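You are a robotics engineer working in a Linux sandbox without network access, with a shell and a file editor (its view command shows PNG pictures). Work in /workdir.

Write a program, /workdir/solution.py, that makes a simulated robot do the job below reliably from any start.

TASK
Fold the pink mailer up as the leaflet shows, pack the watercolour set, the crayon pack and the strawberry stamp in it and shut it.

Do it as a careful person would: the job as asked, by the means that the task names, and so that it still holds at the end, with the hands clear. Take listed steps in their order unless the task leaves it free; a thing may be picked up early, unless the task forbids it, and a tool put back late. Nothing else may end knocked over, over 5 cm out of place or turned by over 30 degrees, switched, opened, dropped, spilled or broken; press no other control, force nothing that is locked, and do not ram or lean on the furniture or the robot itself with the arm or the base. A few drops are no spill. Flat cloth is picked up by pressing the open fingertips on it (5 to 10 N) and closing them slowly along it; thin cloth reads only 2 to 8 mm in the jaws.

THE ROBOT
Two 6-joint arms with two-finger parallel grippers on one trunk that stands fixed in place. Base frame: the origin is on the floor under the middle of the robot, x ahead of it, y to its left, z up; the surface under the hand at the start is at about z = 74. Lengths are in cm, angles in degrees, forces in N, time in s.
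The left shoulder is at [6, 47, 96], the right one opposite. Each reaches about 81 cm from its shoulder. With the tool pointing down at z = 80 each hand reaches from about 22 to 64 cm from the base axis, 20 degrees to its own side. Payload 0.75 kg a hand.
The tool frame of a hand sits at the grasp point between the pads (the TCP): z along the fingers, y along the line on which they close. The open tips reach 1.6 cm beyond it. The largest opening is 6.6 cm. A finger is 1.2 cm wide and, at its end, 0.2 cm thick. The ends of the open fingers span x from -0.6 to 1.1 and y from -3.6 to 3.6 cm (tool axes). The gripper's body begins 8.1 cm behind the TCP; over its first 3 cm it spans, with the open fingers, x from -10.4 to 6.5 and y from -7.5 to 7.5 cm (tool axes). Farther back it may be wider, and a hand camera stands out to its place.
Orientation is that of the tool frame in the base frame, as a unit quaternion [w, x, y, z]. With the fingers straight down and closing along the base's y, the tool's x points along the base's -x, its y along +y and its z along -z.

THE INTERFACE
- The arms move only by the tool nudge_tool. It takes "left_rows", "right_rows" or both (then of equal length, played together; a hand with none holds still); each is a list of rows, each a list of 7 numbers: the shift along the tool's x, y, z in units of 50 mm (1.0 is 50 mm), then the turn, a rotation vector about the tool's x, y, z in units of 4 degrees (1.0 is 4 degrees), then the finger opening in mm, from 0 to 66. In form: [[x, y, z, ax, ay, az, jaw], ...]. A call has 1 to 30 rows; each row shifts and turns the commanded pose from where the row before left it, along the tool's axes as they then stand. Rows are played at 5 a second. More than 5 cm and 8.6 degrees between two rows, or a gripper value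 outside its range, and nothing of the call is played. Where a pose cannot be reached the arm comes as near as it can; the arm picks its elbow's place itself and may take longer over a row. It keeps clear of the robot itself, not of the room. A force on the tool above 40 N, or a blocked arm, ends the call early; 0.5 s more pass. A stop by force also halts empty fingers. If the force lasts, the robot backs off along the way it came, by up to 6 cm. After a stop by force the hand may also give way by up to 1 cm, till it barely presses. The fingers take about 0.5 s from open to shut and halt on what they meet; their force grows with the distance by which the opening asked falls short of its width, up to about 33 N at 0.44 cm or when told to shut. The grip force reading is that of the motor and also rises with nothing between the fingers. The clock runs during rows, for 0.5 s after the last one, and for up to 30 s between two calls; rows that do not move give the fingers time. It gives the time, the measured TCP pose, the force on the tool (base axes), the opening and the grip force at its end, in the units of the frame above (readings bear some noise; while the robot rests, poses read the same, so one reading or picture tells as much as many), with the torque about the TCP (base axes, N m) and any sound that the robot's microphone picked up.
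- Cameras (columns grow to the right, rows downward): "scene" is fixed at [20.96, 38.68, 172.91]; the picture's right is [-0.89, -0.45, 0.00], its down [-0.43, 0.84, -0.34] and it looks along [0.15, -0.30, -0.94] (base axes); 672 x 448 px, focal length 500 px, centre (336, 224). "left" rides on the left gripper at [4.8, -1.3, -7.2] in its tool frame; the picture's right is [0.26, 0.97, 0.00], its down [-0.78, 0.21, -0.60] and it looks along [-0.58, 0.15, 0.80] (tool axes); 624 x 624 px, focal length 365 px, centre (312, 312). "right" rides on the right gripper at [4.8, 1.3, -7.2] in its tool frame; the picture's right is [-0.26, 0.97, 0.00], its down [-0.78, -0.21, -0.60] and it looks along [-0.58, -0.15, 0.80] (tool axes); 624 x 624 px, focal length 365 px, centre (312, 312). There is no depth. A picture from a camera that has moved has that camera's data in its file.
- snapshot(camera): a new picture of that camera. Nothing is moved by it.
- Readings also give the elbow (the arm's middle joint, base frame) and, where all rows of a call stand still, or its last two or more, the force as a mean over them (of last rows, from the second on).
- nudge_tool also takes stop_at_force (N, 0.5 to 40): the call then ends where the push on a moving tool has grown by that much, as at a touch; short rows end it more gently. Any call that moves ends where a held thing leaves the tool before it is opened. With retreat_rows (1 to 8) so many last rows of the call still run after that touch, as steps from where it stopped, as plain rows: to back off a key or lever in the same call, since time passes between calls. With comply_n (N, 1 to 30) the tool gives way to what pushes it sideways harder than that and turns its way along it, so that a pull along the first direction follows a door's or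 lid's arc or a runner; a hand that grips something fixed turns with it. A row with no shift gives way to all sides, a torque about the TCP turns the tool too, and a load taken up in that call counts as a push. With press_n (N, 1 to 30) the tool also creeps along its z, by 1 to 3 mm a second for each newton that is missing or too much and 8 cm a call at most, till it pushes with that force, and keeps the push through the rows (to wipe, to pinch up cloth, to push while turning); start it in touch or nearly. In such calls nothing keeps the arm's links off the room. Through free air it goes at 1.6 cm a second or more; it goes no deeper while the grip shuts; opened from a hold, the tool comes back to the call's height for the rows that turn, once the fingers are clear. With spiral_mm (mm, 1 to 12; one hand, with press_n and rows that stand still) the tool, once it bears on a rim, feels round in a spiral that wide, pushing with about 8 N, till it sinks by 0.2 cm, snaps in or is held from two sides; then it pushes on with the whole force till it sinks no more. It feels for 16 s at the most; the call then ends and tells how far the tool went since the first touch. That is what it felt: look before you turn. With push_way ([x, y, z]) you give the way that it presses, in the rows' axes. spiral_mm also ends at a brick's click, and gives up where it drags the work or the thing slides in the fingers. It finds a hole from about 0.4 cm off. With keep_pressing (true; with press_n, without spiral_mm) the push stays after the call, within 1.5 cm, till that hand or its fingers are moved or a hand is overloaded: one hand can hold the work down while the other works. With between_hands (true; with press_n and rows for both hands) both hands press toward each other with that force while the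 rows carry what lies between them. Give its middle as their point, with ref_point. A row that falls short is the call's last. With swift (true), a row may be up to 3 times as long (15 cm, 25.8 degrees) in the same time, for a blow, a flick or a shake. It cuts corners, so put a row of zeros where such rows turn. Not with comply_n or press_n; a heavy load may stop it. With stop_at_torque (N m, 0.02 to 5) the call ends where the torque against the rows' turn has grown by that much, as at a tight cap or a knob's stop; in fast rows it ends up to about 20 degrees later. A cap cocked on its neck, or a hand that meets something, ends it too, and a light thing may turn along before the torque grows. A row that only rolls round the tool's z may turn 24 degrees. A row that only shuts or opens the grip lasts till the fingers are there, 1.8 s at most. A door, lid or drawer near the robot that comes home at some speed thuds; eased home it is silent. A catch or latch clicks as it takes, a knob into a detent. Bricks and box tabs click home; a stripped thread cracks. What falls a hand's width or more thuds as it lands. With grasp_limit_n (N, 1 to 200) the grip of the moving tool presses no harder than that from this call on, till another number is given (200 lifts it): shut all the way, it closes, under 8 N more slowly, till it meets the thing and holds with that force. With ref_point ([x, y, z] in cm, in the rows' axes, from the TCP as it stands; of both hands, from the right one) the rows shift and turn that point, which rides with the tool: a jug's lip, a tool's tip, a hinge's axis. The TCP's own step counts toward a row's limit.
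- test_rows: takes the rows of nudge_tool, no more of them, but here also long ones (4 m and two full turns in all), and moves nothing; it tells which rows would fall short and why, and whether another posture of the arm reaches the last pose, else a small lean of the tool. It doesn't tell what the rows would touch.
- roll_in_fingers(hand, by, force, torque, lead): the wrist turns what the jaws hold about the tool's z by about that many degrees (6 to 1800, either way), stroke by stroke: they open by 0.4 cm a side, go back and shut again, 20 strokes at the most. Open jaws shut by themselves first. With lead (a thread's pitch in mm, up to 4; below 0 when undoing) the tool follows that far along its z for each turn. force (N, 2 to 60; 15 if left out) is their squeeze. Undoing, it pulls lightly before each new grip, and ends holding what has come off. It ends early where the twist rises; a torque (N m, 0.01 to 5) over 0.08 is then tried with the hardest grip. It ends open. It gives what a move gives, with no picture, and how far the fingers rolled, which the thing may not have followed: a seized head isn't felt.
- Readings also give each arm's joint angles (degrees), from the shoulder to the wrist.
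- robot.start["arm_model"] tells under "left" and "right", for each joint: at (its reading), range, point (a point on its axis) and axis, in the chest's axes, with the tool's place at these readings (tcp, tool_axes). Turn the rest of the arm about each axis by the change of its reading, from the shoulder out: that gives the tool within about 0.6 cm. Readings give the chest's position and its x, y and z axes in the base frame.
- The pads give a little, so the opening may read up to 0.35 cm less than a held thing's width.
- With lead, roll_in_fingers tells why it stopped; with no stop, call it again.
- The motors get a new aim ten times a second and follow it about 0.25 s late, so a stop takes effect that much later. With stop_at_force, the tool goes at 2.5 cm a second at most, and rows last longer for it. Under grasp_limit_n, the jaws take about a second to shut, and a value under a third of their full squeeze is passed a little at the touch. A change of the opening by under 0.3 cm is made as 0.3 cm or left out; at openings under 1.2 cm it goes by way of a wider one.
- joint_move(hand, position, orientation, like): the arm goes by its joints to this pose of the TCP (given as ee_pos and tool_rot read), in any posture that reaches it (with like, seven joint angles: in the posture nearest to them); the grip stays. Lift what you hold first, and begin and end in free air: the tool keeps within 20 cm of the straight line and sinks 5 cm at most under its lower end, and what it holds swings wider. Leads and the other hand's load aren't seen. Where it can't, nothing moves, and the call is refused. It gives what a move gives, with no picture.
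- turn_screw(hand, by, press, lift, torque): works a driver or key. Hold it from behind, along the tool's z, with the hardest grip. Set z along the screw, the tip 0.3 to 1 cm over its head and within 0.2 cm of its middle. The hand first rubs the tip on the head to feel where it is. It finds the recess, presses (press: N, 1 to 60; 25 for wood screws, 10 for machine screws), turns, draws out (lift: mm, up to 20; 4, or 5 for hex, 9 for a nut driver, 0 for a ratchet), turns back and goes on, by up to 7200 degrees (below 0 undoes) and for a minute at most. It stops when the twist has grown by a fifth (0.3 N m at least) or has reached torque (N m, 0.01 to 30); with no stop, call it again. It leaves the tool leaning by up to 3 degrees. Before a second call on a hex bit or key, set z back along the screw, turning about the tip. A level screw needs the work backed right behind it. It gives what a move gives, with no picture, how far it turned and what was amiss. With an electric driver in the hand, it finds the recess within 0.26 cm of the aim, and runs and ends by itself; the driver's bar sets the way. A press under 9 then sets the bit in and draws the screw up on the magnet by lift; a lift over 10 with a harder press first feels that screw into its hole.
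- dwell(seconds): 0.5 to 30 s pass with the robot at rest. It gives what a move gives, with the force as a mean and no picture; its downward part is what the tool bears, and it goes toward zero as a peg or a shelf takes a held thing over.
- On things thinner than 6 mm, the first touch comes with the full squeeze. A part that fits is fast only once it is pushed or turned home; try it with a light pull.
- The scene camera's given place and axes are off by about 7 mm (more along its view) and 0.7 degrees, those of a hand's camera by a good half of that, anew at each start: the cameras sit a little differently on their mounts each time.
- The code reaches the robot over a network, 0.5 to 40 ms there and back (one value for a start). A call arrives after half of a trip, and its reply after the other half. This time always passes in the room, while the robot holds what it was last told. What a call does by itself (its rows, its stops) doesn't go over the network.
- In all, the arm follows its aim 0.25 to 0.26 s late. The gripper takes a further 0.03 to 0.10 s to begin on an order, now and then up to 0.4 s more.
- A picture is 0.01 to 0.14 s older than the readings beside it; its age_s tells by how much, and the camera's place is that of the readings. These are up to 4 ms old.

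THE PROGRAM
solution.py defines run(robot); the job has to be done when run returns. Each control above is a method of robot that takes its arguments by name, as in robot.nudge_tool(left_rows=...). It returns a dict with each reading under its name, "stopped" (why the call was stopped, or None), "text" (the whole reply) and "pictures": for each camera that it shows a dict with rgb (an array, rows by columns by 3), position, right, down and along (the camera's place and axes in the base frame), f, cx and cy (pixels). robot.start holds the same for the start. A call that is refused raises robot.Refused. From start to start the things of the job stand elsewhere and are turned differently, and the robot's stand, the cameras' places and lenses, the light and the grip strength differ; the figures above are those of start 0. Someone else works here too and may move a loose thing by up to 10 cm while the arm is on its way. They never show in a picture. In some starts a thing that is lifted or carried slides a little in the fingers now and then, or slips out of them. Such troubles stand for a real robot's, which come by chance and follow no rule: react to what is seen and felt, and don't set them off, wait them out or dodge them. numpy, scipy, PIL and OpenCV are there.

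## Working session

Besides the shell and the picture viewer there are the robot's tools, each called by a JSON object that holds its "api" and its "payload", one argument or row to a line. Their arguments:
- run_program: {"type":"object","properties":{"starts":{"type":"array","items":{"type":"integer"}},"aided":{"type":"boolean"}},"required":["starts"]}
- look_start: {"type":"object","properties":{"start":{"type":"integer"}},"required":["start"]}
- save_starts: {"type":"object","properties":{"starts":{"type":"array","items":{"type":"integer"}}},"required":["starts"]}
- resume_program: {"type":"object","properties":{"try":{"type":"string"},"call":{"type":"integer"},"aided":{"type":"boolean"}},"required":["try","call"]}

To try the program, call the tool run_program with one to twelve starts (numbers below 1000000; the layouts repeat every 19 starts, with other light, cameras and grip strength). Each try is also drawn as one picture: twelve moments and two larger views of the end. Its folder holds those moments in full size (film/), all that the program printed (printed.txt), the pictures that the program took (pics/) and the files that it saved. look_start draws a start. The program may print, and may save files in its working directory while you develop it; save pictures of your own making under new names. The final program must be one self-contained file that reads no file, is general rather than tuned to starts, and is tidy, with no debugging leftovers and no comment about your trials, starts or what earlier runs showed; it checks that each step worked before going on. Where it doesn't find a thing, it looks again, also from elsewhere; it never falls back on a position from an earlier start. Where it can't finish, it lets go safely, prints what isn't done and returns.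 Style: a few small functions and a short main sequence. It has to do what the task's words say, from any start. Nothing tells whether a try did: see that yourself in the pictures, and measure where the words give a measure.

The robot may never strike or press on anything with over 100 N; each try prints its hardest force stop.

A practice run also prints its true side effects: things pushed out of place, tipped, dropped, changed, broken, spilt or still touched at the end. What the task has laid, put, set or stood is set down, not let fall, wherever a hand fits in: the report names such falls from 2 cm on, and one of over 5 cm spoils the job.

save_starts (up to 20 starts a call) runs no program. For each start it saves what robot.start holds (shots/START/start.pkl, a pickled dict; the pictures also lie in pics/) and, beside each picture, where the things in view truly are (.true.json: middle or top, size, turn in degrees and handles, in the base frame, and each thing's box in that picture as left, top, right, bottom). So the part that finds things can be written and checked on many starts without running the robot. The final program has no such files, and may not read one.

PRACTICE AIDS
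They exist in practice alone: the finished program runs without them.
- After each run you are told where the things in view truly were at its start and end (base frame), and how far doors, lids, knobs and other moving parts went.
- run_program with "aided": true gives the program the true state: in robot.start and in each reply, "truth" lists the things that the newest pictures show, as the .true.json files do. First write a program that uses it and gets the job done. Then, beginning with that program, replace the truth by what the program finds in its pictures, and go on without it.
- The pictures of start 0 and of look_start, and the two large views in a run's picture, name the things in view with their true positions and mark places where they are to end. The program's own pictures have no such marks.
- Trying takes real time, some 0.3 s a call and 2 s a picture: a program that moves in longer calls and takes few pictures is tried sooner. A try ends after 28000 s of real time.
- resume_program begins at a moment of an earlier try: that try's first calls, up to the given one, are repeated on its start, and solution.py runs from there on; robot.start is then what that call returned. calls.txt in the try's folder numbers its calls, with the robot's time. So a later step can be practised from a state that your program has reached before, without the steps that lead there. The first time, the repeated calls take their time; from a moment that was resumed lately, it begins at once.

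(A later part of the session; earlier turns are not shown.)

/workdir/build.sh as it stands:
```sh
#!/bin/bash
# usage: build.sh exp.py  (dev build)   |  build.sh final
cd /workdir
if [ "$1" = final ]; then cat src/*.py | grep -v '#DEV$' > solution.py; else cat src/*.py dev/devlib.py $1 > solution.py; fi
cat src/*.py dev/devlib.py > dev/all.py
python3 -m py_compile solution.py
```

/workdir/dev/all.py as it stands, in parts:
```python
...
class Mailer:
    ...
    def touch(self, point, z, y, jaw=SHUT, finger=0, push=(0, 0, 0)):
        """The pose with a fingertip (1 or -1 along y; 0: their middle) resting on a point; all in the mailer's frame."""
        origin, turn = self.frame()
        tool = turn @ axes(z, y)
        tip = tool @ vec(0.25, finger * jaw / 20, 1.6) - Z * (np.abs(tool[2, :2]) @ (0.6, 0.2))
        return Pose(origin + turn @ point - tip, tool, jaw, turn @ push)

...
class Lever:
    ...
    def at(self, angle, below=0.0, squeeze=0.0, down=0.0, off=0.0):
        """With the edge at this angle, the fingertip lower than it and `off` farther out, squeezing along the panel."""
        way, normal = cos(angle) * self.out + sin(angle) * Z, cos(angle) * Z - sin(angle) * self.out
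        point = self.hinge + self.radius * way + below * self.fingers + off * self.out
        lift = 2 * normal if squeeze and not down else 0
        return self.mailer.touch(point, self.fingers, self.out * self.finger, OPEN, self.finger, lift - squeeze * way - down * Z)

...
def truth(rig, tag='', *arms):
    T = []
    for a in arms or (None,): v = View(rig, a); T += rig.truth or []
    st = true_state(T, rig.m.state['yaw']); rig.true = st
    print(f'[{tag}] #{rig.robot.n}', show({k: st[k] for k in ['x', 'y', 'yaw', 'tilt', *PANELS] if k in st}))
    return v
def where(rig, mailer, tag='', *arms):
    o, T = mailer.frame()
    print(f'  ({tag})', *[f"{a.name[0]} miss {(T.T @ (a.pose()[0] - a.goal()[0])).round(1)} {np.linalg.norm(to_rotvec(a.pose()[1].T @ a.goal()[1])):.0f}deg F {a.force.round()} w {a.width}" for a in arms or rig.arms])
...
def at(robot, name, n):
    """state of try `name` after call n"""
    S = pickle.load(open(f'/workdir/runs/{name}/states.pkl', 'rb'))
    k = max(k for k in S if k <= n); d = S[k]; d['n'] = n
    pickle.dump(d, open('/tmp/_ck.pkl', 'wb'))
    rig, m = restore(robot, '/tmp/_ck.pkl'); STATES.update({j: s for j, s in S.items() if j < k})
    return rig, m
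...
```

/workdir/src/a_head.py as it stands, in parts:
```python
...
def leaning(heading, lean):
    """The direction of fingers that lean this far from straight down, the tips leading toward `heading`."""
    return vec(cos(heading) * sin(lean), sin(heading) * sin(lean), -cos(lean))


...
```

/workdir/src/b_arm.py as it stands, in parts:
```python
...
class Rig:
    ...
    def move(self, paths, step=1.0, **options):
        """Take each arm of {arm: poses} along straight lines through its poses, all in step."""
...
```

```bash
cd /workdir; cat src/c_vision.py src/d_setup.py
```

```text
# ---------------------------------------------------------------- the mailer's shape

CARD = 0.3  # thickness
HALF_DEPTH, HALF_WIDTH, HEIGHT = 6.65, 10.83, 6.8


def mirrored(half):
    return half + [(u, -v) for u, v in reversed(half)]


def panel_table():
    """name: (parent, point on its crease, crease axis for folding up, outline in the flat blank)."""
    panels = {
        "base": (None, (0, 0), X, mirrored([(-6.65, 10.83), (6.65, 10.83)])),
        "front": ("base", (-6.65, 0), Y, mirrored([(-13.3, 1.2), (-13.3, 10.5), (-6.65, 10.5)]) + [(-12.4, 0)]),
        "back": ("base", (6.65, 0), -Y, mirrored([(6.65, 10.5), (13.45, 10.5)])),
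        "lid": ("back", (13.45, 0), -Y, mirrored([(13.45, 9.7), (26.15, 9.7)])),
        "tuck": ("lid", (26.15, 0), -Y, mirrored([(26.15, 9.23), (30.5, 9.23), (31.9, 8.65), (32.5, 7.27)])),
    }
    ear = [(6.85, 10.5), (6.9, 16.65), (11.77, 16.65), (13.07, 14.1), (13.25, 10.5)]
    wing = [(13.6, 9.7), (14.5, 11.97), (15.95, 13.5), (17.8, 14.8), (19.3, 15.53), (23.7, 15.53), (25.7, 9.7)]
    for s in (1, -1):
        for name, parent, v, outline in (
                ("front ear", "front", 10.5, [(-u, v) for u, v in ear]),
                ("back ear", "back", 10.5, ear),
                ("wing", "lid", 9.7, wing),
                ("outer", "base", 10.83, [(-6.7, 10.83), (-6.7, 17.65), (6.7, 17.65), (6.7, 10.83)]),
                ("top", ("outer", s), 17.65, [(-6.4, 17.65), (-6.4, 18.34), (6.4, 18.34), (6.4, 17.65)]),
                ("inner", ("top", s), 18.34, [(-6.35, 18.34), (-6.1, 24.87), (6.1, 24.87), (6.35, 18.34)])):
            panels[name, s] = (parent, (0, s * v), s * X, [(a, s * b) for a, b in outline])
    return {name: (parent, vec(*point, CARD / 2), axis, np.array([(u, v, CARD / 2) for u, v in outline]))
            for name, (parent, point, axis, outline) in panels.items()}


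PANELS = panel_table()
SLOTS = [np.array([(u + a, v + b, CARD / 2) for a, b in ((-1.35, -0.2), (1.35, -0.2), (1.35, 0.2), (-1.35, 0.2))])
         for u in (-3.4, 3.4) for v in (-10.14, 10.14)]


class Mailer:
    """Where the mailer lies and how far each crease is folded."""

    def __init__(self, x, y, yaw):
        self.state = {"x": x, "y": y, "yaw": yaw, **{name: 0.0 for name in PANELS}}

    def but(self, changes):
        """The same mailer with some entries of its state changed."""
        other = Mailer(0, 0, 0)
        other.state = {**self.state, **changes}
        return other

    def frame(self):
        return vec(self.state["x"], self.state["y"], TABLE), rot(Z, self.state["yaw"])

    def placements(self):
        """name: (turn, shift) that take a panel from the flat blank to the base frame."""
        origin, turn = self.frame()
        placed = {None: (turn, origin)}
        for name, (parent, point, axis, _) in PANELS.items():
            turn, shift = placed[parent]
            fold = turn @ rot(axis, self.state[name])
            placed[name] = fold, shift + turn @ point - fold @ point
        return placed

    def touch(self, point, z, y, jaw=SHUT, finger=0, push=(0, 0, 0)):
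        """The pose with a fingertip (1 or -1 along y; 0: their middle) resting on a point; all in the mailer's frame."""
        origin, turn = self.frame()
        tool = turn @ axes(z, y)
        tip = tool @ vec(0.25, finger * jaw / 20, 1.6) - Z * (np.abs(tool[2, :2]) @ (0.6, 0.2))
        return Pose(origin + turn @ point - tip, tool, jaw, turn @ push)

    def pinch(self, name, point, z, y, jaw=SHUT):
        """The pose with the TCP at a point (u, v) of a panel; point and tool axes are given as in the flat blank."""
        turn, shift = self.placements()[name]
        return Pose(shift + turn @ vec(*point, CARD / 2), turn @ axes(z, y), jaw)

    def outlines(self):
        """The corners of the panels, then those of the slots."""
        placed = self.placements()
        shapes = [(name, panel[3]) for name, panel in PANELS.items()] + [("base", slot) for slot in SLOTS]
        return [outline @ placed[name][0].T + placed[name][1] for name, outline in shapes]

    def edge_points(self):
        corners = np.vstack(self.outlines())
        return corners[EDGE_FROM] + (corners[EDGE_TO] - corners[EDGE_FROM]) * EDGE_SHARE[:, None]


def edge_samples(spacing=0.6):
    """For points spread along all edges: the corners they lie between and how far along."""
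    samples, first = [], 0
    for outline in Mailer(0, 0, 0).outlines():
        for i, j in zip(range(len(outline)), np.roll(range(len(outline)), -1)):
            n = int(np.linalg.norm(outline[j] - outline[i]) / spacing)
            samples += [(first + i, first + j, (k + 0.5) / n) for k in range(n if n > 1 else 0)]
        first += len(outline)
    return (np.array(column) for column in zip(*samples))


EDGE_FROM, EDGE_TO, EDGE_SHARE = edge_samples()


# ---------------------------------------------------------------- pictures

CAMERA_PLACE = vec(4.82, -1.27, -7.22)  # of the left hand, in its tool frame; the right one is mirrored
CAMERA_AXES = axes(vec(-0.578, 0.152, 0.802), vec(-0.775, 0.204, -0.597))


class View:
    """A picture, and the calibrated camera that took it."""

    def __init__(self, rig, arm=None):
        name = arm.name if arm else "scene"
        reply = rig.robot.snapshot(camera=name)
        picture = reply["pictures"][name]
        rig.truth = reply.get("truth")  #DEV
        self.rig, self.arm, self.rgb, self.f = rig, arm, picture["rgb"], picture["f"]
        self.centre = vec(picture["cx"], picture["cy"]) - 0.5
        self.given = np.array(picture["position"]), axes(picture["along"], np.array(picture["down"]))
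        self.read = arm.read.copy() if arm else None
        self.aim()

    def aim(self):
        """Work out the camera's true place and axes from the present calibration."""
        if self.arm:
            mirror = vec(1, self.arm.side, 1)
            p, tool = forward(self.arm.side, self.read + self.arm.offset)
            self.place = p + tool @ (CAMERA_PLACE * mirror + self.arm.mount[:3])
            self.axes = tool @ from_rotvec(self.arm.mount[3:]) @ (
                CAMERA_AXES * mirror[:, None] * vec(self.arm.side, 1, 1))
        else:
            self.place = self.given[0] + self.rig.scene_mount[:3]
            self.axes = from_rotvec(self.rig.scene_mount[3:]) @ self.given[1]

    def depth(self, points):
        return (points - self.place) @ self.axes[:, 2]

    def project(self, points):
        seen = (points - self.place) @ self.axes
        return seen[..., :2] / np.maximum(seen[..., 2:], 0.5) * self.f + self.centre

    def colours(self):
        """How pink each pixel is (below 0: the blue table), and whether it shows something other than the robot."""
        r, g, b = cv2.split(cv2.GaussianBlur(self.rgb.astype(np.float32), (0, 0), 0.8))
        pink = np.minimum(r - g, r + b - 2 * g + 10) / (r + g + b + 60)
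        return pink, (r + g + b > 330) | (b - r > 0.09 * (r + g + b) + 12) | (pink > 0.075) & (r - g > 20)

    def plan(self, image, height, middle, reach, scale):
        """An image of this view as seen from above on a level plane: rows along x, columns along y."""
        ticks = np.arange(-reach * scale, reach * scale + 1) / scale
        x, y = np.meshgrid(ticks + middle[0], ticks + middle[1], indexing="ij")
        points = np.stack([x, y, np.full_like(x, height)], -1)
        pixels = np.where(self.depth(points)[..., None] > 1, self.project(points), -9).astype(np.float32)
        return cv2.remap(image, pixels[..., 0], pixels[..., 1], cv2.INTER_LINEAR)

    def silhouette(self, mailer):
        mask = np.zeros(self.rgb.shape[:2], np.uint8)
        for i, outline in enumerate(mailer.outlines()):
            if self.depth(outline).min() > 0.5 or i < len(PANELS):
                corners = np.clip(self.project(in_front(outline, self)), -3e3, 3e3)
                if len(corners) > 2 and (i < len(PANELS) or not mailer.state["front"]):
                    cv2.fillPoly(mask, [np.round(corners * 8).astype(np.int32)], int(i < len(PANELS)), shift=3)
        return mask


def in_front(outline, view, near=2.0):
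    """The part of a polygon that lies in front of the camera."""
    kept, depth = [], view.depth(outline) - near
    for a, b, da, db in zip(outline, np.roll(outline, -1, 0), depth, np.roll(depth, -1)):
        if da > 0:
            kept.append(a)
        if da * db < 0:
            kept.append(a + (b - a) * da / (da - db))
    return np.reshape(kept, (-1, 3))


def sample(image, pixels):
    return map_coordinates(image, [pixels[..., 1], pixels[..., 0]], order=1, output=np.float32)


def match_edges(view, mailer, reach):
    """Seek the mailer's outline within `reach` pixels of where it is expected: (samples, pixels, normals)."""
    corners, points = np.vstack(mailer.outlines()), mailer.edge_points()
    pixels = view.project(points)
    along = view.project(points + (corners[EDGE_TO] - corners[EDGE_FROM]) * 0.01) - pixels
    normals = along[:, ::-1] * vec(1, -1) / (np.linalg.norm(along, axis=1, keepdims=True) + 1e-9)
    mask = view.silhouette(mailer)
    sides = sample(mask, pixels - 2 * normals) - sample(mask, pixels + 2 * normals)
    inside = np.all((pixels > 4) & (pixels < np.array(mask.shape[::-1]) - 5), axis=1)
    index = np.flatnonzero((np.abs(sides) > 0.7) & inside & (view.depth(points) > 3))
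    normals = normals[index] * np.sign(sides[index])[:, None]
    steps = np.arange(-reach - 4, reach + 5)
    lines = pixels[index, None] + normals[:, None] * steps[:, None]
    pink, clear = (sample(image, lines) for image in view.colours())
    fits = (pink[:, 1:-7] > 0.045) & (clear[:, 1:-7] > 0.9) & (
        (pink[:, 7:-1] < 0.02) & (clear[:, 7:-1] > 0.9) | (pink[:, 6:-2] < 0.0) & (clear[:, 6:-2] > 0.9))
    drop = (pink[:, 2:-6] + pink[:, 3:-5] - pink[:, 5:-3] - pink[:, 6:-2]) / 2
    score = drop * fits / (1 + (steps[4:-4] / reach) ** 2)
    best, rows = np.clip(score.argmax(1), 1, 2 * reach - 1), np.arange(len(index))
    before, at, after = (np.maximum(drop[rows, best + k], 0) for k in (-1, 0, 1))
    shift = steps[4:-4][best] + (after - before) / (before + at + after + 1e-9)
    found = score.max(1) > 0.03
    return index[found], (pixels[index] + normals * shift[:, None])[found], normals[found]


def fit_edges(views, mailer, start, spread, apply, reaches, extra=lambda: ()):
    """Adjust values, which `apply` puts into effect, till the outline matches. Gives the pixel errors left."""
    values = start
    for reach in reaches:
        apply(values)
        matches = [match_edges(view, mailer, reach) for view in views]

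        def errors(trial):
            apply(trial)
            points = mailer.edge_points()
            return np.concatenate([((view.project(points[index]) - pixels) * normals).sum(1)
                                   for view, (index, pixels, normals) in zip(views, matches)])

        def cost(trial):
            e = errors(trial) / max(reach / 5, 1)
            return np.r_[np.sign(e) * np.sqrt(np.log1p(e * e)), (trial - start) / spread * 2, extra()]

        values = least_squares(cost, values, x_scale=spread, max_nfev=8).x
    return errors(values)


def fit_mailer(views, mailer, spread, reaches=(30, 18, 10, 6, 4)):
    """Refine those entries of the mailer's state that `spread` names, each uncertain by about that much."""
    def apply(values):
        mailer.state.update(zip(spread, values))

    start = vec(*(mailer.state[name] for name in spread))
    return fit_edges(views, mailer, start, vec(*spread.values()), apply, reaches)


def scan(views, mailer, name, angles):
    """Set a crease to that one of the angles at which the mailer covers the most pink and the least else."""
    votes = [np.where(pink > 0.04, 1, -1) * clear for pink, clear in (view.colours() for view in views)]
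    mailer.state[name] = max(angles, key=lambda angle: sum(
        (view.silhouette(mailer.but({name: angle})) * vote).sum() for view, vote in zip(views, votes)))


def find_blank(view):
    """Match the flat blank's shape against the pink in the scene picture."""
    scale, middle, reach = 2, (38, 5), 70
    pink, clear = view.colours()
    votes = view.plan(np.where(pink > 0.05, 1, -1).astype(np.float32) * clear, TABLE, middle, reach, scale)
    best = (0, None)
    for yaw in range(-180, 180, 3):
        shape = np.zeros((72 * scale + 1,) * 2, np.float32)
        for outline in Mailer(36, 36, yaw).outlines()[:len(PANELS)]:
            cv2.fillPoly(shape, [np.round(outline[:, 1::-1] * scale).astype(np.int32)], 1)
        shape = 2 * shape - cv2.dilate(shape, np.ones((9, 9)))
        _, score, _, (column, row) = cv2.minMaxLoc(cv2.matchTemplate(votes, shape, cv2.TM_CCORR))
        if score > best[0]:
            best = score, Mailer(middle[0] - reach + row / scale + 36, middle[1] - reach + column / scale + 36, yaw)
    return best[1] if best[0] > 600 * scale ** 2 else None


FINGERTIPS = np.array([[0.82, -3.3, 1.6], [0.82, 3.3, 1.6]])  # the corners next to the camera, with open jaws


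def find_fingertips(views):
    """The pixels of both fingertips: the fingers are what stays dark in all of one hand's pictures."""
    dark = cv2.GaussianBlur(np.max([view.rgb for view in views], axis=(0, 3)), (0, 0), 0.8) < 120
    rows, columns = np.nonzero(dark)
    pixels, side, found = np.c_[columns, rows].astype(float), views[0].arm.side, []
    for tip, way in zip(expected_fingertips(views[0])[::side], (vec(0.7 * side, -0.7), vec(-0.15 * side, -1))):
        near = pixels[np.linalg.norm(pixels - tip, axis=1) < 70]
        found.append(near[np.argsort(near @ way)[-3:]].mean(0) + way if len(near) > 3 else tip)
    return np.array(found[::side])


def expected_fingertips(view):
    p, tool = forward(view.arm.side, view.read + view.arm.offset)
    return view.project(p + FINGERTIPS @ tool.T)


def calibrate(rig, mailer, views):
    """Fit the joints' offsets, the cameras' mounts and the blank's place to pictures of the flat blank."""
    own = [[view for view in views if view.arm is arm] for arm in rig.arms]
    tips = [find_fingertips(group) for group in own]

    def apply(values):
        mailer.state.update(zip(("x", "y", "yaw"), values))
        (rig.scene_mount, rig.left.offset, rig.left.mount, rig.right.offset,
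         rig.right.mount) = values[3:].reshape(5, 6).copy()
        for view in views:
            view.aim()

    def tip_errors():
        return np.ravel([expected_fingertips(group[0]) - pixels for group, pixels in zip(own, tips)]) * 1.5

    start = np.r_[[mailer.state[name] for name in ("x", "y", "yaw")], np.zeros(30)]
    spread = np.r_[3, 3, 3, [0.7] * 6, [0.8, 0.6, 0.6, 3, 2, 4, *[0.35] * 6] * 2]
    errors = fit_edges(views, mailer, start, spread, apply, (70, 50, 35, 20, 10, 6, 4), tip_errors)
    print("calib", len(errors), np.median(np.abs(errors)).round(2), np.mean(np.abs(errors) < 1.5).round(2), "tips", (tip_errors() / 1.5).round(1), [round(mailer.state[k], 2) for k in ("x", "y", "yaw")])  #DEV
    print(" scene", rig.scene_mount.round(2), "\n", *[(a.offset.round(2), a.mount.round(2)) for a in rig.arms])  #DEV
    return len(errors) > 600 and np.median(np.abs(errors)) < 1.0


# ---------------------------------------------------------------- getting ready

PARKED = vec(8, 12, 78, 0, 90, 8)  # joint readings with the hand up and out of the scene camera's way


def park(rig, *arms):
    rig.play({arm: arm.sweep(PARKED, arm.jaw) for arm in arms or rig.arms})


def viewpoint(arm, target, heading, lean, facing, distance):
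    """Joint readings at which the hand's camera, turned toward `facing`, looks at the target; or None."""
    tool = axes(leaning(heading, lean), rot(Z, facing) @ Y)
    mirror = vec(1, arm.side, 1)
    p = target - tool @ (CAMERA_AXES[:, 2] * mirror * distance + CAMERA_PLACE * mirror)
    return arm.joints(p, tool) if p[2] > TABLE + 8 and min(p[0], p[0] - 14 * tool[0, 2]) > 30 else None


def survey(rig, arm, mailer, count=7):
    """Pictures of the flat blank from postures that differ as much as possible."""
    origin, turn = mailer.frame()
    target = origin + turn @ vec(6, 0, 0)
    options = [viewpoint(arm, target, heading, lean, facing, distance)
               for heading in range(0, 360, 45) for lean in (10, 25, 40) for facing in range(0, 360, 30)
               for distance in (24, 30, 36)]
    options = np.array([q for q in options if q is not None and abs(q[3]) < 60 and 30 < q[4] and abs(q[5]) < 150
                        and (forward(arm.side, q)[1] @ CAMERA_AXES[:, 2])[2] < -0.75 and forward(arm.side, q)[0][0] < 50])
    weight = vec(2, 1, 1, 1.5, 1, 0.5)
    chosen = [options[np.argmin(np.abs((options - options.mean(0)) * weight).sum(1))]]
    while len(chosen) < count:
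        chosen.append(options[np.argmax(np.min([np.linalg.norm((options - q) * weight, axis=1) for q in chosen], 0))])
    views = []
    for q in sorted(chosen, key=lambda q: q[5]):
        rig.play({arm: arm.sweep(q, OPEN)})
        views.append(View(rig, arm))
    park(rig, arm)
    return views


def get_ready(rig):
    """Find the blank and calibrate arms and cameras on it."""
    park(rig)
    scene = View(rig)
    mailer = find_blank(scene)
    if mailer is None:
        raise Trouble("the flat mailer isn't in view")
    fit_mailer([scene], mailer, {"x": 2, "y": 2, "yaw": 3}, (8, 4))
    views = [scene] + survey(rig, rig.left, mailer) + survey(rig, rig.right, mailer)
    rig.views = views  #DEV
    if not calibrate(rig, mailer, views):
        raise Trouble("the cameras' pictures don't agree")
    return mailer
```

```bash
cd /workdir; cat src/e_fold.py; cat dev/devlib.py; cat dev/e20.py
```

```text
# ---------------------------------------------------------------- folding

PLACE = ("x", "y", "yaw")


def look(rig, mailer, *creases):
    """Update the mailer's place, and the angles of these creases, from a scene picture."""
    view = View(rig)
    place = {"x": 1.5, "y": 1.5, "yaw": 4}
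    fit_mailer([view], mailer, place, (20, 12, 8))
    for name in creases:
        scan([view], mailer, name, range(0, 100, 4))
    bent = [name for name in PANELS if mailer.state[name] or name in creases]
    errors = fit_mailer([view], mailer, {**place, **dict.fromkeys(bent, 6)}, (12, 8, 4))
    report(rig, mailer, view, errors, bent)  #DEV


def slide(rig, mailer, goal):
    """Slide the mailer to (x, y, yaw) with the left fingertips pressed on its bottom."""
    arm = rig.left
    for _ in range(4):
        start = vec(*(mailer.state[name] for name in PLACE))
        if np.all(np.abs(goal - start) < (1, 1, 3)):
            return
        hold(rig, arm, mailer, (-0.3, -2.5), 28, 52)
        path = [press(mailer.but(dict(zip(PLACE, start + (goal - start) * share))), arm, (-0.3, -2.5), 28, 52, 5)
                for share in np.linspace(0, 1, 7)]
        rig.move({arm: path})
        for _ in range(2):
            arm.sag = arm.sag + (arm.goal().p - arm.pose()[0]) * (1, 1, 0)
            rig.move({arm: path[-1:] * 2})
        where(rig, mailer, "slid", arm)  #DEV
        mailer.state.update(zip(PLACE, goal))
        arm.sag = np.zeros(3)
        let_go(rig, arm)
        look(rig, mailer)
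    raise Trouble("the mailer doesn't slide into place")


class Lever:
    """Poses in which the trailing finger of an open hand pries up a panel by its edge."""

    def __init__(self, mailer, name, edge, aside=0, finger=1):
        _, hinge, axis, _ = PANELS[name]
        self.mailer, self.out, self.finger = mailer, np.cross(Z, axis), finger
        self.radius = (vec(*edge, 0) - hinge) @ self.out
        self.hinge = vec(*edge, 0) - self.radius * self.out
        self.fingers = rot(self.out, aside) @ (-cos(8) * Z - sin(8) * self.out)

    def at(self, angle, below=0.0, squeeze=0.0, down=0.0, off=0.0):
        """With the edge at this angle, the fingertip lower than it and `off` farther out, squeezing along the panel."""
        way, normal = cos(angle) * self.out + sin(angle) * Z, cos(angle) * Z - sin(angle) * self.out
        point = self.hinge + self.radius * way + below * self.fingers + off * self.out
        lift = 2 * normal if squeeze and not down else 0
        return self.mailer.touch(point, self.fingers, self.out * self.finger, OPEN, self.finger, lift - squeeze * way - down * Z)

    def near(self, angle):
        """Poses in free air that lead to the edge."""
        below = min(self.radius * sin(angle), 1.5)
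        return [self.at(angle, -12, off=-3), self.at(angle, -3, off=-0.5),
                self.at(angle, min(below, self.radius * sin(angle) - 1.2), off=1)]

    def stroke(self, start, end):
        """Poses that take up the edge and raise it. Off the table only the friction of a hard squeeze can do that."""
        below = min(self.radius * sin(start), 1.5)
        down, squeeze = (4, 8) if below < 0.6 else (0, 5)
        return [self.at(start, below, 0, down, 0.7), self.at(start, below, squeeze, down)] + [
            self.at(angle, below, np.interp(angle, (45, 80), (squeeze, 1))) for angle in np.linspace(start, end, 13)[1:]]

    def away(self, angle):
        return [self.at(0.8 * angle, 1), self.at(0.5 * angle, 1, off=1), self.at(0.5 * angle, -3, off=0.5),
                self.at(0.5 * angle, -10, off=-3)]


def press(mailer, arm, spot, lean, jaw, load):
    """The pose that presses the mailer on the table at (u, v), the hand leaning out to its own side."""
    return mailer.touch((*spot, CARD), leaning(-90 * arm.side, lean), X * arm.side, jaw, 0, (0, 0, -load))


def hold(rig, arm, mailer, spot, lean=45, jaw=20):
    pose = press(mailer, arm, spot, lean, jaw, 10)
    rig.approach({arm: [pose.shifted(Z).backed(12), pose.shifted(Z)]})
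    rig.move({arm: [pose.shifted(0), pose]}, 0.5)


def let_go(rig, arm):
    rig.move({arm: [arm.goal().shifted(0), arm.goal().shifted(Z), arm.goal().backed(12).shifted(Z)]})
    park(rig, arm)


def pry(rig, arm, lever, start, end):
    """Raise a panel from one angle to another, while the other hand holds the mailer down in line with the push."""
    other = rig.other(arm)
    rig.approach({arm: lever.near(start)})
    stroke, held = lever.stroke(start, end), other.goal()
    rig.move({arm: stroke, other: [held._replace(push=held.push - pose.push * (0.25, 0.25, 0)) for pose in stroke]}, 0.4)
    truth(rig, "lifted", arm); where(rig, lever.mailer)  #DEV


def raise_panel(rig, arm, mailer, name, edge, spot, enough, lean=45):
    """Pry a panel up, again and again, till it stays at least so far up."""
    for _ in range(5):
        start = max(mailer.state[name], 0)
        if start >= enough:
            return
        end, lever = 40 if start < 8 else 85, Lever(mailer, name, edge)
        hold(rig, rig.other(arm), mailer, spot, lean)
        pry(rig, arm, lever, start, end)
        rig.wait(2)
        rig.move({arm: lever.away(end)})
        park(rig, arm)
        let_go(rig, rig.other(arm))
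        look(rig, mailer, name)
    raise Trouble(f"the {name} doesn't come up")


def swing_back_wall(rig, mailer, angle):
    """Take the left wing and swing the lid with the back wall up to this angle."""
    start, wing = mailer.state["back"], mailer.state["wing", 1]

    def grip(back, jaw=SHUT, lead=0):
        swung = mailer.but({"back": back, ("wing", 1): np.interp(back, (start, start + 55), (wing, 0))})
        pose = swung.pinch(("wing", 1), (22, 14), -Y, Z, jaw)
        return pose._replace(tool=rot(mailer.frame()[1][:, 1], lead) @ pose.tool)

    left, right = rig.arms
    hold(rig, right, mailer, (4.5, -19))
    rig.approach({left: [grip(start, 40).backed(10), grip(start, 40).backed(4)]})
    rig.move({left: [grip(start, 40), *[grip(start)] * 3]})
    truth(rig, "pinched"); where(rig, mailer)  #DEV
    rig.move({left: [grip(back, SHUT, -8) for back in np.linspace(start, angle, 20)[1:]]}, 0.8)
    truth(rig, "swung"); where(rig, mailer)  #DEV
    rig.wait(6)
    rest = 0.55 * angle
    rig.move({left: [grip(back) for back in np.linspace(angle, rest, 8)]})
    rig.move({left: [grip(rest, 45), grip(rest, 45).backed(8)]})
    park(rig, left)
    let_go(rig, right)
    mailer.state.update({"back": rest, ("wing", 1): 15})
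    look(rig, mailer, "back", ("wing", 1))


def fold_front_wall(rig, mailer):
    """Pry the front wall up and push it well over."""
    left, right = rig.arms
    for _ in range(3):
        raise_panel(rig, left, mailer, "front", (-13.3, -3.5), (2, -6.5), 12)
        if mailer.state["front"] > 72:
            return
        lever = Lever(mailer, "front", (-13.3, -2.3), 21)
        hold(rig, right, mailer, (2.5, -9.5))
        pry(rig, left, lever, mailer.state["front"], 137)
        rig.wait(6)
        truth(rig, "over", left); where(rig, mailer)  #DEV
        rig.move({left: [lever.at(angle, 1.5) for angle in (120, 100, 80, 65)] + [lever.at(65, -7)]})
        park(rig, left)
        let_go(rig, right)
        look(rig, mailer, "front")
    raise Trouble("the front wall doesn't stay up")


def turn_ear(rig, arm, mailer, wall, angle=148):
    """Push an ear round its crease with one finger of the open hand, well past square."""
    ear, end = (wall + " ear", arm.side), 1 if wall == "back" else -1

    def push(turned, off=0.4):
        state = {ear: turned, wall: np.interp(turned, (0, 90), (mailer.state[wall], 90))}
        turn, shift = mailer.but({**dict.fromkeys(PLACE, 0), **state}).placements()[ear]
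        point = shift + turn @ vec(8.8 * end, 14.8 * arm.side, -off) - TABLE * Z
        heading = arm.side * np.interp(turned, (-20, 0, 40, 140), (-78, -92, -92, -84 + 8 * end))
        lean = 42 if wall == "back" else np.interp(turned, (-20, 60), (22, 42))
        return mailer.touch(point, leaning(heading, lean), level(heading - 90), OPEN, -arm.side * end)

    start, off = (0, 2.4) if wall == "back" else (-20, 3.5)  # pushing the front wall over bends its ears outward
    rig.approach({arm: [push(start, off).backed(10), push(start, off)]})
    rig.move({arm: [push(turned) for turned in np.linspace(start, angle, 13)]}, 0.8)
    rig.wait(4)
    truth(rig, "ear", arm); where(rig, mailer)  #DEV
    rig.move({arm: [push(turned) for turned in np.linspace(angle, 70, 6)] + [push(70).backed(10)]})
    mailer.state[ear] = 82
    truth(rig, "after", arm)  #DEV


def fold_ears(rig, mailer):
    for arm in rig.arms:
        if mailer.state["back ear", arm.side] > 60: continue  #DEV
        hold(rig, rig.other(arm), mailer, (-0.6, -4.5 - 2 * arm.side), 32, 52)
        for wall in ("front", "back"):
            turn_ear(rig, arm, mailer, wall)
        park(rig, arm)
        let_go(rig, rig.other(arm))
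        look(rig, mailer)


def lift_flap(rig, arm, mailer):
    """Raise a side flap whose edge is already off the table till it stands."""
    s = arm.side
    curl = mailer.state["top", s] + mailer.state["inner", s]
    inner, whole = (Lever(mailer, (name, s), (0, edge * s), 0, -s) for name, edge in (("inner", 24.87), ("outer", 23.3)))
    rig.approach({arm: inner.near(curl)})
    rig.move({arm: inner.stroke(curl, 48)}, 0.4)
    truth(rig, "curled", arm); where(rig, mailer)  #DEV
    rig.move({arm: [whole.at(angle, np.interp(angle, (30, 60, 90), (1.5, 2, 4.5))) for angle in range(30, 96, 5)]}, 0.6)
    rig.wait(3)
    truth(rig, "lifted", arm); where(rig, mailer)  #DEV
    rig.move({arm: [whole.at(80, 3), whole.at(55, 1), whole.at(55, -8)]})


def roll_side(rig, arm, mailer):
    """One finger rolls the inner wall over the ears and down, while the other keeps the outer wall upright."""
    s = arm.side

    def fingers(first, lean, jaw):
        """With the tip of the leading finger at (v, w)."""
        return mailer.touch((0, first[0] * s, first[1]), leaning(-90 * s, lean), -Y, jaw, s)

    path = [((24, 15), 18, 66), ((22, 8), 20, 66), ((17, 9), 22, 66), ((13, 10.2), 26, 66), ((10.3, 10.5), 26, 66),
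            ((8.4, 10.1), 26, 66), ((6.8, 8.6), 26, 66), ((6.2, 6.7), 26, 58), ((6.5, 5.1), 22, 49), ((7.3, 3.7), 14, 38),
            ((8.5, 2.5), 5, 25), ((9.6, 1.9), 0, 17)]
    poses = [fingers(*step) for step in path]
    rig.approach({arm: poses[:2]})
    for i in (4, 6, 8, 10, 11):  #DEV
        rig.move({arm: poses[i - (2 if i < 11 else 0) + (0 if i in (4, 11) else 1):i + 1]}, 0.5)  #DEV
        truth(rig, f"roll {i}", arm); where(rig, mailer, "", arm)  #DEV
    rig.move({arm: [poses[-1]._replace(jaw=SHUT)] * 4})
    truth(rig, "shut", arm); where(rig, mailer, "", arm)  #DEV
    rig.move({arm: [poses[-1]._replace(jaw=40), poses[-1]._replace(jaw=40).backed(10)]})


def square_walls(rig, arm, mailer):
    """Lay the fingers across the two ears of this side and draw them down, so that front and back wall stand upright."""
    def across(height, jaw, load=0):
        return mailer.touch((0, 8.6 * arm.side, height), leaning(-90 * arm.side, 72), X * arm.side, jaw, 0, (0, 0, -load))

    rig.approach({arm: [across(13, OPEN).backed(5), across(8, OPEN)]})
    rig.move({arm: [across(6.8, OPEN), across(6.5, OPEN, 3), across(6.2, 48, 5), across(5.8, 32, 8)]}, 0.3)

import pickle, os, sys, time
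np.set_printoptions(precision=2, suppress=True, linewidth=200)
class Counted:
    def __init__(self, robot, n=0):
        self._r, self.n, self.start, self.Refused = robot, n, robot.start, robot.Refused
    def __getattr__(self, name):
        f = getattr(self._r, name)
        def g(**k):
            self.n += 1
            return f(**k)
        return g
def checkpoint(tag, rig, mailer, **extra):
    d = dict(arms=[dict(a.__dict__) for a in rig.arms], rig={k: v for k, v in rig.__dict__.items() if k not in ('robot', 'left', 'right', 'arms', 'views', 'reply', 'm')}, mailer=dict(mailer.__dict__), n=rig.robot.n, extra=extra)
    pickle.dump(d, open(f'ck_{tag}.pkl', 'wb')); print('CHECKPOINT', tag, 'call', rig.robot.n)
def restore(robot, path):
    d = pickle.load(open(path, 'rb'))
    rig = Rig.__new__(Rig); rig.__dict__.update(d['rig']); rig.robot = Counted(robot, d['n']) if robot else None
    rig.arms = []
    for a in d['arms']:
        arm = Arm.__new__(Arm); arm.push = np.zeros(3); arm.__dict__.update(a); rig.arms.append(arm)
    rig.left, rig.right = rig.arms
    m = Mailer(0, 0, 0); m.__dict__.update(d['mailer'])
    return rig, m
def overlay(view, mailer, name=None):
    im = view.rgb.copy()
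    for o in mailer.outlines():
        o = in_front(o, view)
        if len(o) > 2: cv2.polylines(im, [np.round(np.clip(view.project(o), -3e3, 3e3) * 8).astype(np.int32)], True, (0, 255, 0), 1, cv2.LINE_AA, 3)
    if name: cv2.imwrite(name, im[..., ::-1])
    return im
def dump_views(name, views, mailer):
    pickle.dump(([dict({k: v for k, v in v.__dict__.items() if k not in ('rig', 'arm')}, armname=v.arm.name if v.arm else None) for v in views], dict(mailer.state)), open(name, 'wb'))
def load_views(name, rig):
    ds, st = pickle.load(open(name, 'rb')); out = []
    for d in ds:
        v = View.__new__(View); v.__dict__.update(d); v.rig = rig; v.arm = getattr(rig, d['armname']) if d['armname'] else None; out.append(v)
    m = Mailer(0, 0, 0); m.state.update(st)
    return out, m
def short(n):
    w = n.replace('pink mailer', '').split()
    return ''.join(x[0] for x in w).upper() if len(w) > 1 else (w[0] if w else 'box')
KEYS = {'front ear': 'front ear', 'back ear': 'back ear', 'lid wing': 'wing', 'outer wall': 'outer', 'wall top': 'top', 'inner wall': 'inner'}
def true_state(T, yaw0):
    st = {}; axis = {}; piv = {}; cen = {}
    for t in T:
        if t['name'] == 'pink mailer': st.update(x=t['centre'][0], y=t['centre'][1], yaw=wrap(t['yaw'] + 90), tilt=t['tilt'])
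        if 'now' in t and t['name'].startswith('pink'):
            w = t['name'].replace('pink mailer ', '').split(); s = {'left': 1, 'right': -1}.get(w[0])
            key = (KEYS[' '.join(w[1:])], s) if s else {'front wall': 'front', 'back wall': 'back', 'lid': 'lid'}.get(' '.join(w), 'tuck')
            st[key] = t['now']; axis[key] = np.array(t['axis']) * (s or 1); piv[key] = np.array(t['pivot']); cen[key] = np.array(t['centre'])
    Tm = rot(Z, st.get('yaw', yaw0))
    def elev(name):
        for s in (1, -1):
            if (name, s) in axis: a = Tm.T @ axis[name, s]; return np.degrees(np.arctan2(a[2], a[0]))
    if 'back' not in st and elev('back ear') is not None: st['back'] = elev('back ear')
    if 'front' not in st and elev('front ear') is not None: st['front'] = -elev('front ear')
    if 'lid' not in st and 'back' in st and elev('wing') is not None: st['lid'] = wrap(elev('wing') - st['back'])
    for s in (1, -1):
        for k in ('top', 'inner'):
            if (k, s) in piv and ('outer', s) not in st and k == 'top' and 'x' in st:
                a = Tm.T @ (piv[k, s] - (st['x'], st['y'], 74.15)); st['outer', s] = np.degrees(np.arctan2(a[2], a[1] * s - 10.83))
    return st
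def show(st):
    n = lambda k: k if isinstance(k, str) else 'LR'[k[1] < 0] + ''.join(w[0] for w in k[0].split())
    return ' '.join(f"{n(k)}={v:.{1 if k in ('x', 'y') else 0}f}" for k, v in st.items() if abs(v) > 2.5 or k in ('x', 'y', 'yaw'))
def truth(rig, tag='', *arms):
    T = []
    for a in arms or (None,): v = View(rig, a); T += rig.truth or []
    st = true_state(T, rig.m.state['yaw']); rig.true = st
    print(f'[{tag}] #{rig.robot.n}', show({k: st[k] for k in ['x', 'y', 'yaw', 'tilt', *PANELS] if k in st}))
    return v
def where(rig, mailer, tag='', *arms):
    o, T = mailer.frame()
    print(f'  ({tag})', *[f"{a.name[0]} miss {(T.T @ (a.pose()[0] - a.goal()[0])).round(1)} {np.linalg.norm(to_rotvec(a.pose()[1].T @ a.goal()[1])):.0f}deg F {a.force.round()} w {a.width}" for a in arms or rig.arms])
def tipat(arm, m, finger=0):
    o, T = m.frame(); p, R = arm.pose()
    return T.T @ (p + R @ vec(0.25, finger * arm.width / 2, 1.6) - o)
def relook(rig, m, tag='', arms=(None,), extra={}):
    v = truth(rig, tag, *arms[::-1])
    m.state.update({k: x for k, x in rig.true.items() if k != 'tilt'})
    e = fit_mailer([v], m, {'x': 1, 'y': 1, 'yaw': 3, **extra}, (12, 8, 4))
    print('    fit', len(e), np.median(np.abs(e)).round(2), np.round([m.state[k] for k in ('x', 'y', 'yaw', *extra)], 2))
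    return v
STATES = {}
def _state(rig):
    import copy
    return copy.deepcopy(dict(arms=[dict(a.__dict__) for a in rig.arms], rig={k: v for k, v in rig.__dict__.items() if k not in ('robot', 'left', 'right', 'arms', 'views', 'reply', 'm', 'truth')}, mailer=dict(rig.m.__dict__), n=rig.robot.n))
def _save(rig):
    if getattr(rig, 'm', None) is not None and hasattr(rig.robot, 'n'):
        STATES[rig.robot.n] = _state(rig); pickle.dump(STATES, open('states.pkl', 'wb'))
_play = Rig.play
def _play2(self, tracks, **o):
    _save(self); r = _play(self, tracks, **o); _save(self); return r
Rig.play = _play2
def at(robot, name, n):
    """state of try `name` after call n"""
    S = pickle.load(open(f'/workdir/runs/{name}/states.pkl', 'rb'))
    k = max(k for k in S if k <= n); d = S[k]; d['n'] = n
    pickle.dump(d, open('/tmp/_ck.pkl', 'wb'))
    rig, m = restore(robot, '/tmp/_ck.pkl'); STATES.update({j: s for j, s in S.items() if j < k})
    return rig, m
_restore = restore
def restore(robot, path):
    rig, m = _restore(robot, path); rig.m = m; return rig, m

_update = Rig.update
def _update2(self, reply):
    _update(self, reply)
    for l in reply['text'].split('\n'):
        if any(w in l for w in ('sound', 'click', 'heard', 'thud', 'microphone')): print('  SOUND', self.robot.n if hasattr(self.robot, 'n') else '', l[:150])
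Rig.update = _update2
def report(rig, m, view, errors, creases):
    st = true_state(rig.truth or [], m.state['yaw']); rig.true = st
    print(f'[look] #{rig.robot.n}', show({k: m.state[k] for k in ('x', 'y', 'yaw', *creases)}), f'n={len(errors)} e={np.median(np.abs(errors)):.2f} | true', show({k: st[k] for k in ['x', 'y', 'yaw', 'tilt', *PANELS] if k in st}))
    _save(rig)
def run(robot):
    rig, m = at(robot, '047_start5', 247)
    roll_side(rig, rig.right, m)
    park(rig, rig.right); let_go(rig, rig.left); truth(rig, 'end', rig.right, None)
```

```bash
cd /workdir; cat runs/049_start5/printed.txt | tail -30; cat last.sh; cat dev/dryf.sh; python3 - <<'E'
import json
T=json.load(open('shots/5/pics/000_scene.true.json'))
T = T if isinstance(T,list) else T.get('things',T)
for t in T:
    if 'right' in t['name'] or t['name']=='pink mailer': print(json.dumps(t)[:420])
E
```

```text
[roll 4] #251 x=34.0 y=12.3 yaw=-2 front=87 back=83 lid=3 Lfe=86 Lbe=80 Lw=22 Rfe=89 Rbe=89 Ro=88 Ri=18
  () r miss [-0.1  0.1  0. ] 0deg F [-10. -13.   1.] w 6.6
[roll 6] #253 x=34.1 y=12.3 yaw=-2 front=87 back=83 lid=3 Lfe=86 Lbe=80 Lw=22 Rfe=90 Rbe=90 Ro=90 Rt=31 Ri=38
  () r miss [ 0.2 -0.1  0.1] 0deg F [ -7. -14.   5.] w 6.57
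[roll 8] #255 x=34.1 y=12.3 yaw=-2 front=88 back=83 lid=3 Lfe=86 Lbe=80 Lw=22 Rfe=90 Rbe=90 Ro=90 Rt=65 Ri=48
  () r miss [0.1 0.2 0.4] 1deg F [ -8. -15.   4.] w 4.92
STOP stopped in row 6 (right hand): the held thing left the tool; the commanded pose is now the
  aligned left [ 0.1 -0.   0. ] 712.8 None
  aligned right [ 0.  -0.1 -0. ] 713.5 None
[roll 10] #260 x=34.1 y=12.3 yaw=-2 front=88 back=85 lid=3 Lfe=83 Lbe=77 Lw=22 Rfe=90 Rbe=89 Ro=89 Rt=65 Ri=99
  () r miss [-0.1 -0.1  0.4] 0deg F [14. 23. -4.] w 2.34
[roll 11] #262 x=34.1 y=12.3 yaw=-2 front=88 back=85 lid=3 Lfe=81 Lbe=75 Lw=22 Rfe=90 Rbe=90 Ro=90 Rt=66 Ri=110
  () r miss [-0.2  0.   0.4] 1deg F [-11. -19.   3.] w 1.72
[shut] #264 x=34.1 y=12.2 yaw=-2 front=88 back=85 lid=4 Lfe=80 Lbe=73 Lw=22 Rfe=90 Rbe=90 Ro=90 Rt=67 Ri=113
  () r miss [-0.2 -0.   0.2] 1deg F [ -9. -15.   2.] w 0.82
[end] #270 x=34.0 y=12.2 yaw=-2 front=87 back=79 lid=3 Lfe=78 Lbe=71 Lw=22
#!/bin/bash
d=$(ls -d /workdir/runs/*/ | tail -1); echo $d; grep -v '^   settle' $d/printed.txt | tail -n ${1:-60}
#!/bin/bash
cd /workdir; ./build.sh $1 && python3 dev/dry.py $2 | grep -v '^drag:.*\(dummy-wing\|finger-back ear\|rail-plate 2\)'
{"name": "pink mailer", "centre": [31.0, 2.2, 74.1], "size": [21.6, 13.3, 0.3], "yaw": -102.0, "tilt": 0, "foot_top_z": [74.0, 74.3], "box": [308, 264, 410, 360]}
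{"name": "pink mailer right outer wall", "centre": [28.0, -11.7, 74.1], "moves": "turns", "axis": [-0.98, 0.21, 0.0], "pivot": [28.7, -8.3, 74.1], "now": 0.0, "shut_open": [90.0, 0.0], "box": [384, 252, 439, 318]}
{"name": "pink mailer right back ear", "centre": [37.9, -13.1, 74.1], "handles": [[36.9, -15.4, 74.1]], "moves": "turns", "axis": [-0.98, 0.21, 0.0], "pivot": [38.7, -10.2, 74.1], "now": 0.0, "shut_open": [90.0, 0.0], "box": [370, 234, 406, 264]}
```

```bash
cd /workdir; cat dev/dry.py; cat dev/clear.py; cat dev/search.py
```

```text
"""kinematic dry run of solution.py: catches unreachable poses, typos and tight clearances"""
import sys, os, io, contextlib, traceback
os.makedirs('/tmp/dry', exist_ok=True); os.chdir('/tmp/dry')
g = {'__name__': 'sol', 'DRY': True}
exec(compile(open('/workdir/solution.py').read(), 'solution.py', 'exec'), g)
exec(open('/workdir/dev/clear.py').read(), g)
np = g['np']; LIM = float(sys.argv[1]) if len(sys.argv) > 1 else 1.2
class Fake:
    start = {}; Refused = Exception
    def __getattr__(self, n): return lambda **k: {}
margins = []; notes = {}
def play(self, tracks, carrying=False, **o):
    where = [f for f in traceback.extract_stack() if f.filename == 'solution.py' and f.name not in ('move', 'approach', 'park', 'run')][-2:]
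    tag = '/'.join(f'{f.name}:{f.lineno}' for f in where)
    n = max(len(t) for t in tracks.values())
    for i in range(n):
        for arm, track in tracks.items():
            q, jaw, arm.push = track[min(i, len(track) - 1)]
            arm.aim = arm.read = q; arm.jaw = jaw; arm.width = jaw / 10
            d = np.minimum(q - g['JOINT_LOW'], g['JOINT_HIGH'] - q); margins.append((round(d.min()), tag, arm.name, int(d.argmin()) + 1, q.round(0)))
        if LIM > 0 and (i % 2 == 0 or i == n - 1):
            for arm in tracks:
                other = self.left if arm is self.right else self.right
                O = np.vstack(list(g['hand_points'](other, other.aim, other.jaw).values()))
                for k, c in g['clearances'](self, self.m, arm, arm.aim, arm.jaw, O).items():
                    if c < (LIM + 1.5 if k[1] in ('plate', 'other hand') else LIM - 0.7 if k[0] == 'finger' else LIM): d = notes.setdefault((tag, arm.name[0]), {}); d[k] = min(c, d.get(k, 9))
    self.reply = {'text': '', 'stopped': None}
    return True
g["Rig"].align = lambda s: None; g["Rig"].play = play; g['Rig'].update = lambda s, r: None
for n in ('truth', 'relook', 'checkpoint', 'where', 'look', 'check', 'report'): g[n] = lambda *a, **k: None
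def look(rig, m, *creases):
    for c in creases:
        if c in LOOK: m.state[c] = LOOK[c].pop(0) if LOOK[c] else m.state[c]
LOOK = g.get('DRY_LOOK', {}); g['look'] = look
g.update(g.get('DRY_STUBS', {}))
buf = io.StringIO()
try:
    with contextlib.redirect_stdout(buf): g['run'](Fake())
    print('dry ok; least margin', min(margins, key=lambda x: x[0]) if margins else None)
except Exception:
    print(''.join(l for l in traceback.format_exc().splitlines(True)[-12:] if '^^' not in l and '~~' not in l))
for (tag, a), d in notes.items(): print(tag, a, '; '.join(f"{k[0]}-{k[1] if isinstance(k[1], str) else k[1][0] + ' ' + 'LR'[k[1][1] < 0]} {c:.1f}" for k, c in d.items()))
"""hand model and clearances (dev only); exec'd into the solution's globals"""
def _box(x, y, z, s=1.0):
    g = np.stack(np.meshgrid(*[np.linspace(a, b, max(2, int((b - a) / s) + 1)) for a, b in (x, y, z)], indexing='ij'), -1)
    k = np.ones(g.shape[:3], bool); k[1:-1, 1:-1, 1:-1] = False
    return g[k]
_BODY = {'rail': _box((-2.3, 2.3), (-7.5, 7.5), (-11.1, -8.1)), 'cam': _box((2, 6.5), (-3, 3), (-11, -6.8)), 'dummy': _box((-10.4, -2), (-2.6, 2.6), (-13, -8.1)), 'wrist': _box((-3, 3), (-3, 3), (-23, -11), 1.5)}
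def hand_points(arm, q, jaw):
    p, T = forward(arm.side, q + arm.offset); parts = dict(_BODY)
    t = np.linspace(0.35, 1, 8)
    parts['finger'] = np.array([(0.25 + a * (0.6 + 1.1 * k), s * (jaw / 20 + b * (0.2 + 2.2 * k)), 1.6 - 9.7 * k) for k in t for a in (-1, 1) for b in (0, 1) for s in (-1, 1)])
    out = {k: p + v @ T.T for k, v in parts.items()}
    w = p - T[:, 2] * WRIST_TO_TCP; qq = q + arm.offset
    e = vec(6, 47 * arm.side, 96) + rot(Z, -arm.side * qq[0]) @ rot(Y, qq[1] + ELBOW_BEND) @ Z * UPPER_ARM
    out['forearm'] = np.array([w + (e - w) * k + d * 3 for k in np.linspace(0, 0.7, 12) for d in np.vstack([np.eye(3), -np.eye(3)])])
    return out
def _poly_dist(P, outline):
    a, b = outline, np.roll(outline, -1, 0); d = b - a
    t = np.clip(((P[:, None, :2] - a[:, :2]) * d[:, :2]).sum(-1) / (d[:, :2] ** 2).sum(-1), 0, 1)
    dist = np.linalg.norm(P[:, None, :2] - a[:, :2] - t[..., None] * d[:, :2], axis=-1).min(1)
    cross = ((a[:, 1] > P[:, None, 1]) != (b[:, 1] > P[:, None, 1])) & (P[:, None, 0] < a[:, 0] + (P[:, None, 1] - a[:, 1]) * d[:, 0] / (d[:, 1] + 1e-12))
    return np.hypot(np.where(cross.sum(1) % 2, 0, dist), P[:, 2] - 0.15)
def clearances(rig, m, arm, q, jaw, others):
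    out = {}; H = hand_points(arm, q, jaw); pl = m.placements()
    for part, P in H.items():
        if part != 'finger': out[part, 'table'] = P[:, 2].min() - TABLE
        out[part, 'plate'] = np.hypot(np.maximum(P[:, 0] - 19.5, 0), np.maximum(np.maximum(P[:, 2] - 89, 84 - P[:, 2]), 0)).min()
        for name, (_, _, _, o) in PANELS.items():
            T, s = pl[name]
            if abs(T[2, 2]) > 0.999 and abs((s + T @ o[0])[2] - TABLE) < 0.5: continue
            out[part, name] = _poly_dist((P - s) @ T, o).min()
        if others is not None: out[part, 'other hand'] = np.linalg.norm(P[::3, None] - others[::3], axis=-1).min()
    return out
"""offline search helpers: from search import *"""
import os, itertools
os.makedirs('/tmp/dry', exist_ok=True); os.chdir('/tmp/dry')
exec(open('/workdir/dev/all.py').read()); exec(open('/workdir/dev/clear.py').read())
def fresh(name='040_start5', n=156):
    rig, m = at(None, name, n)
    for a in rig.arms: a.offset = np.zeros(6)
    return rig, m
def margin(arm, pose):
    q = inverse(arm.side, pose.p, pose.tool)
    if q is None: return -99, None
    w = np.linalg.norm(pose.p - pose.tool[:, 2] * WRIST_TO_TCP - vec(6, 47 * arm.side, 96))
    return min(np.minimum(q - JOINT_LOW - (0, 0, 0, 0, 4, 0), JOINT_HIGH - q).min(), (60.6 - w) * 5), q
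def judge(rig, cases, skip=lambda k: False, other=None, need=8):
    """cases: (arm, mailer, pose). gives (least clearance, what, least joint margin)"""
    ms = [margin(a, p) for a, m, p in cases]
    jm = min(x[0] for x in ms)
    if jm < need: return -99, 'reach', jm
    worst = (99, None)
    for (a, m, p), (_, q) in zip(cases, ms):
        O = other(a) if other else None
        for k, c in clearances(rig, m, a, q, p.jaw, O).items():
            if skip(k): continue
            c = c + 1.0 if k[0] == 'finger' else c - 1 if k[1] in ('plate', 'other hand') else c
            if c < worst[0]: worst = (c, (a.name, k))
    return round(worst[0], 1), worst[1], round(jm)
```

```bash
cd /workdir; cat > dev/e21.py <<'E'
def run(robot):
    rig, m = at(robot, '049_start5', 262)
    arm = rig.right; s = -1
    def f(v, w, jaw, load=0, lean=0):
        return m.touch((0, s * v, w), leaning(-90 * s, lean), -Y, jaw, 0, (0, 0, -load))
    for lim, load in ((6, 16), (12, 28)):
        rig.move({arm: [f(10.45, 4.6, 17)]}, 0.5)
        truth(rig, 'up', arm)
        rig.move({arm: [f(10.45, 4.6, 0)] * 8}, grasp_limit_n=lim)
        truth(rig, 'shut', arm); where(rig, m, '', arm); print(rig.reply['right_finger_force'])
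        try:
            rig.move({arm: [f(10.45, 4.0, 0, load), f(10.45, 1.6, 0, load)]}, 0.3)
        except Trouble as e: print(e)
        truth(rig, 'down', arm); where(rig, m, '', arm)
        print(rig.reply['text'][-600:])
        rig.move({arm: [f(10.45, 1.9, 0), f(10.45, 1.9, 17)]}, 0.5, grasp_limit_n=200)
        truth(rig, 'open', arm)
    rig.move({arm: [f(10.45, 1.9, 40), f(10.45, 10, 40)]}, 0.5)
    truth(rig, 'end', arm, None)
E
dev/dryf.sh dev/e21.py
```

```text
Traceback (most recent call last):
  File "/workdir/dev/dry.py", line 38, in <module>
    with contextlib.redirect_stdout(buf): g['run'](Fake())
  File "solution.py", line 1007, in run
    truth(rig, 'shut', arm); where(rig, m, '', arm); print(rig.reply['right_finger_force'])
KeyError: 'right_finger_force'

 r rail-inner R 0.1
```

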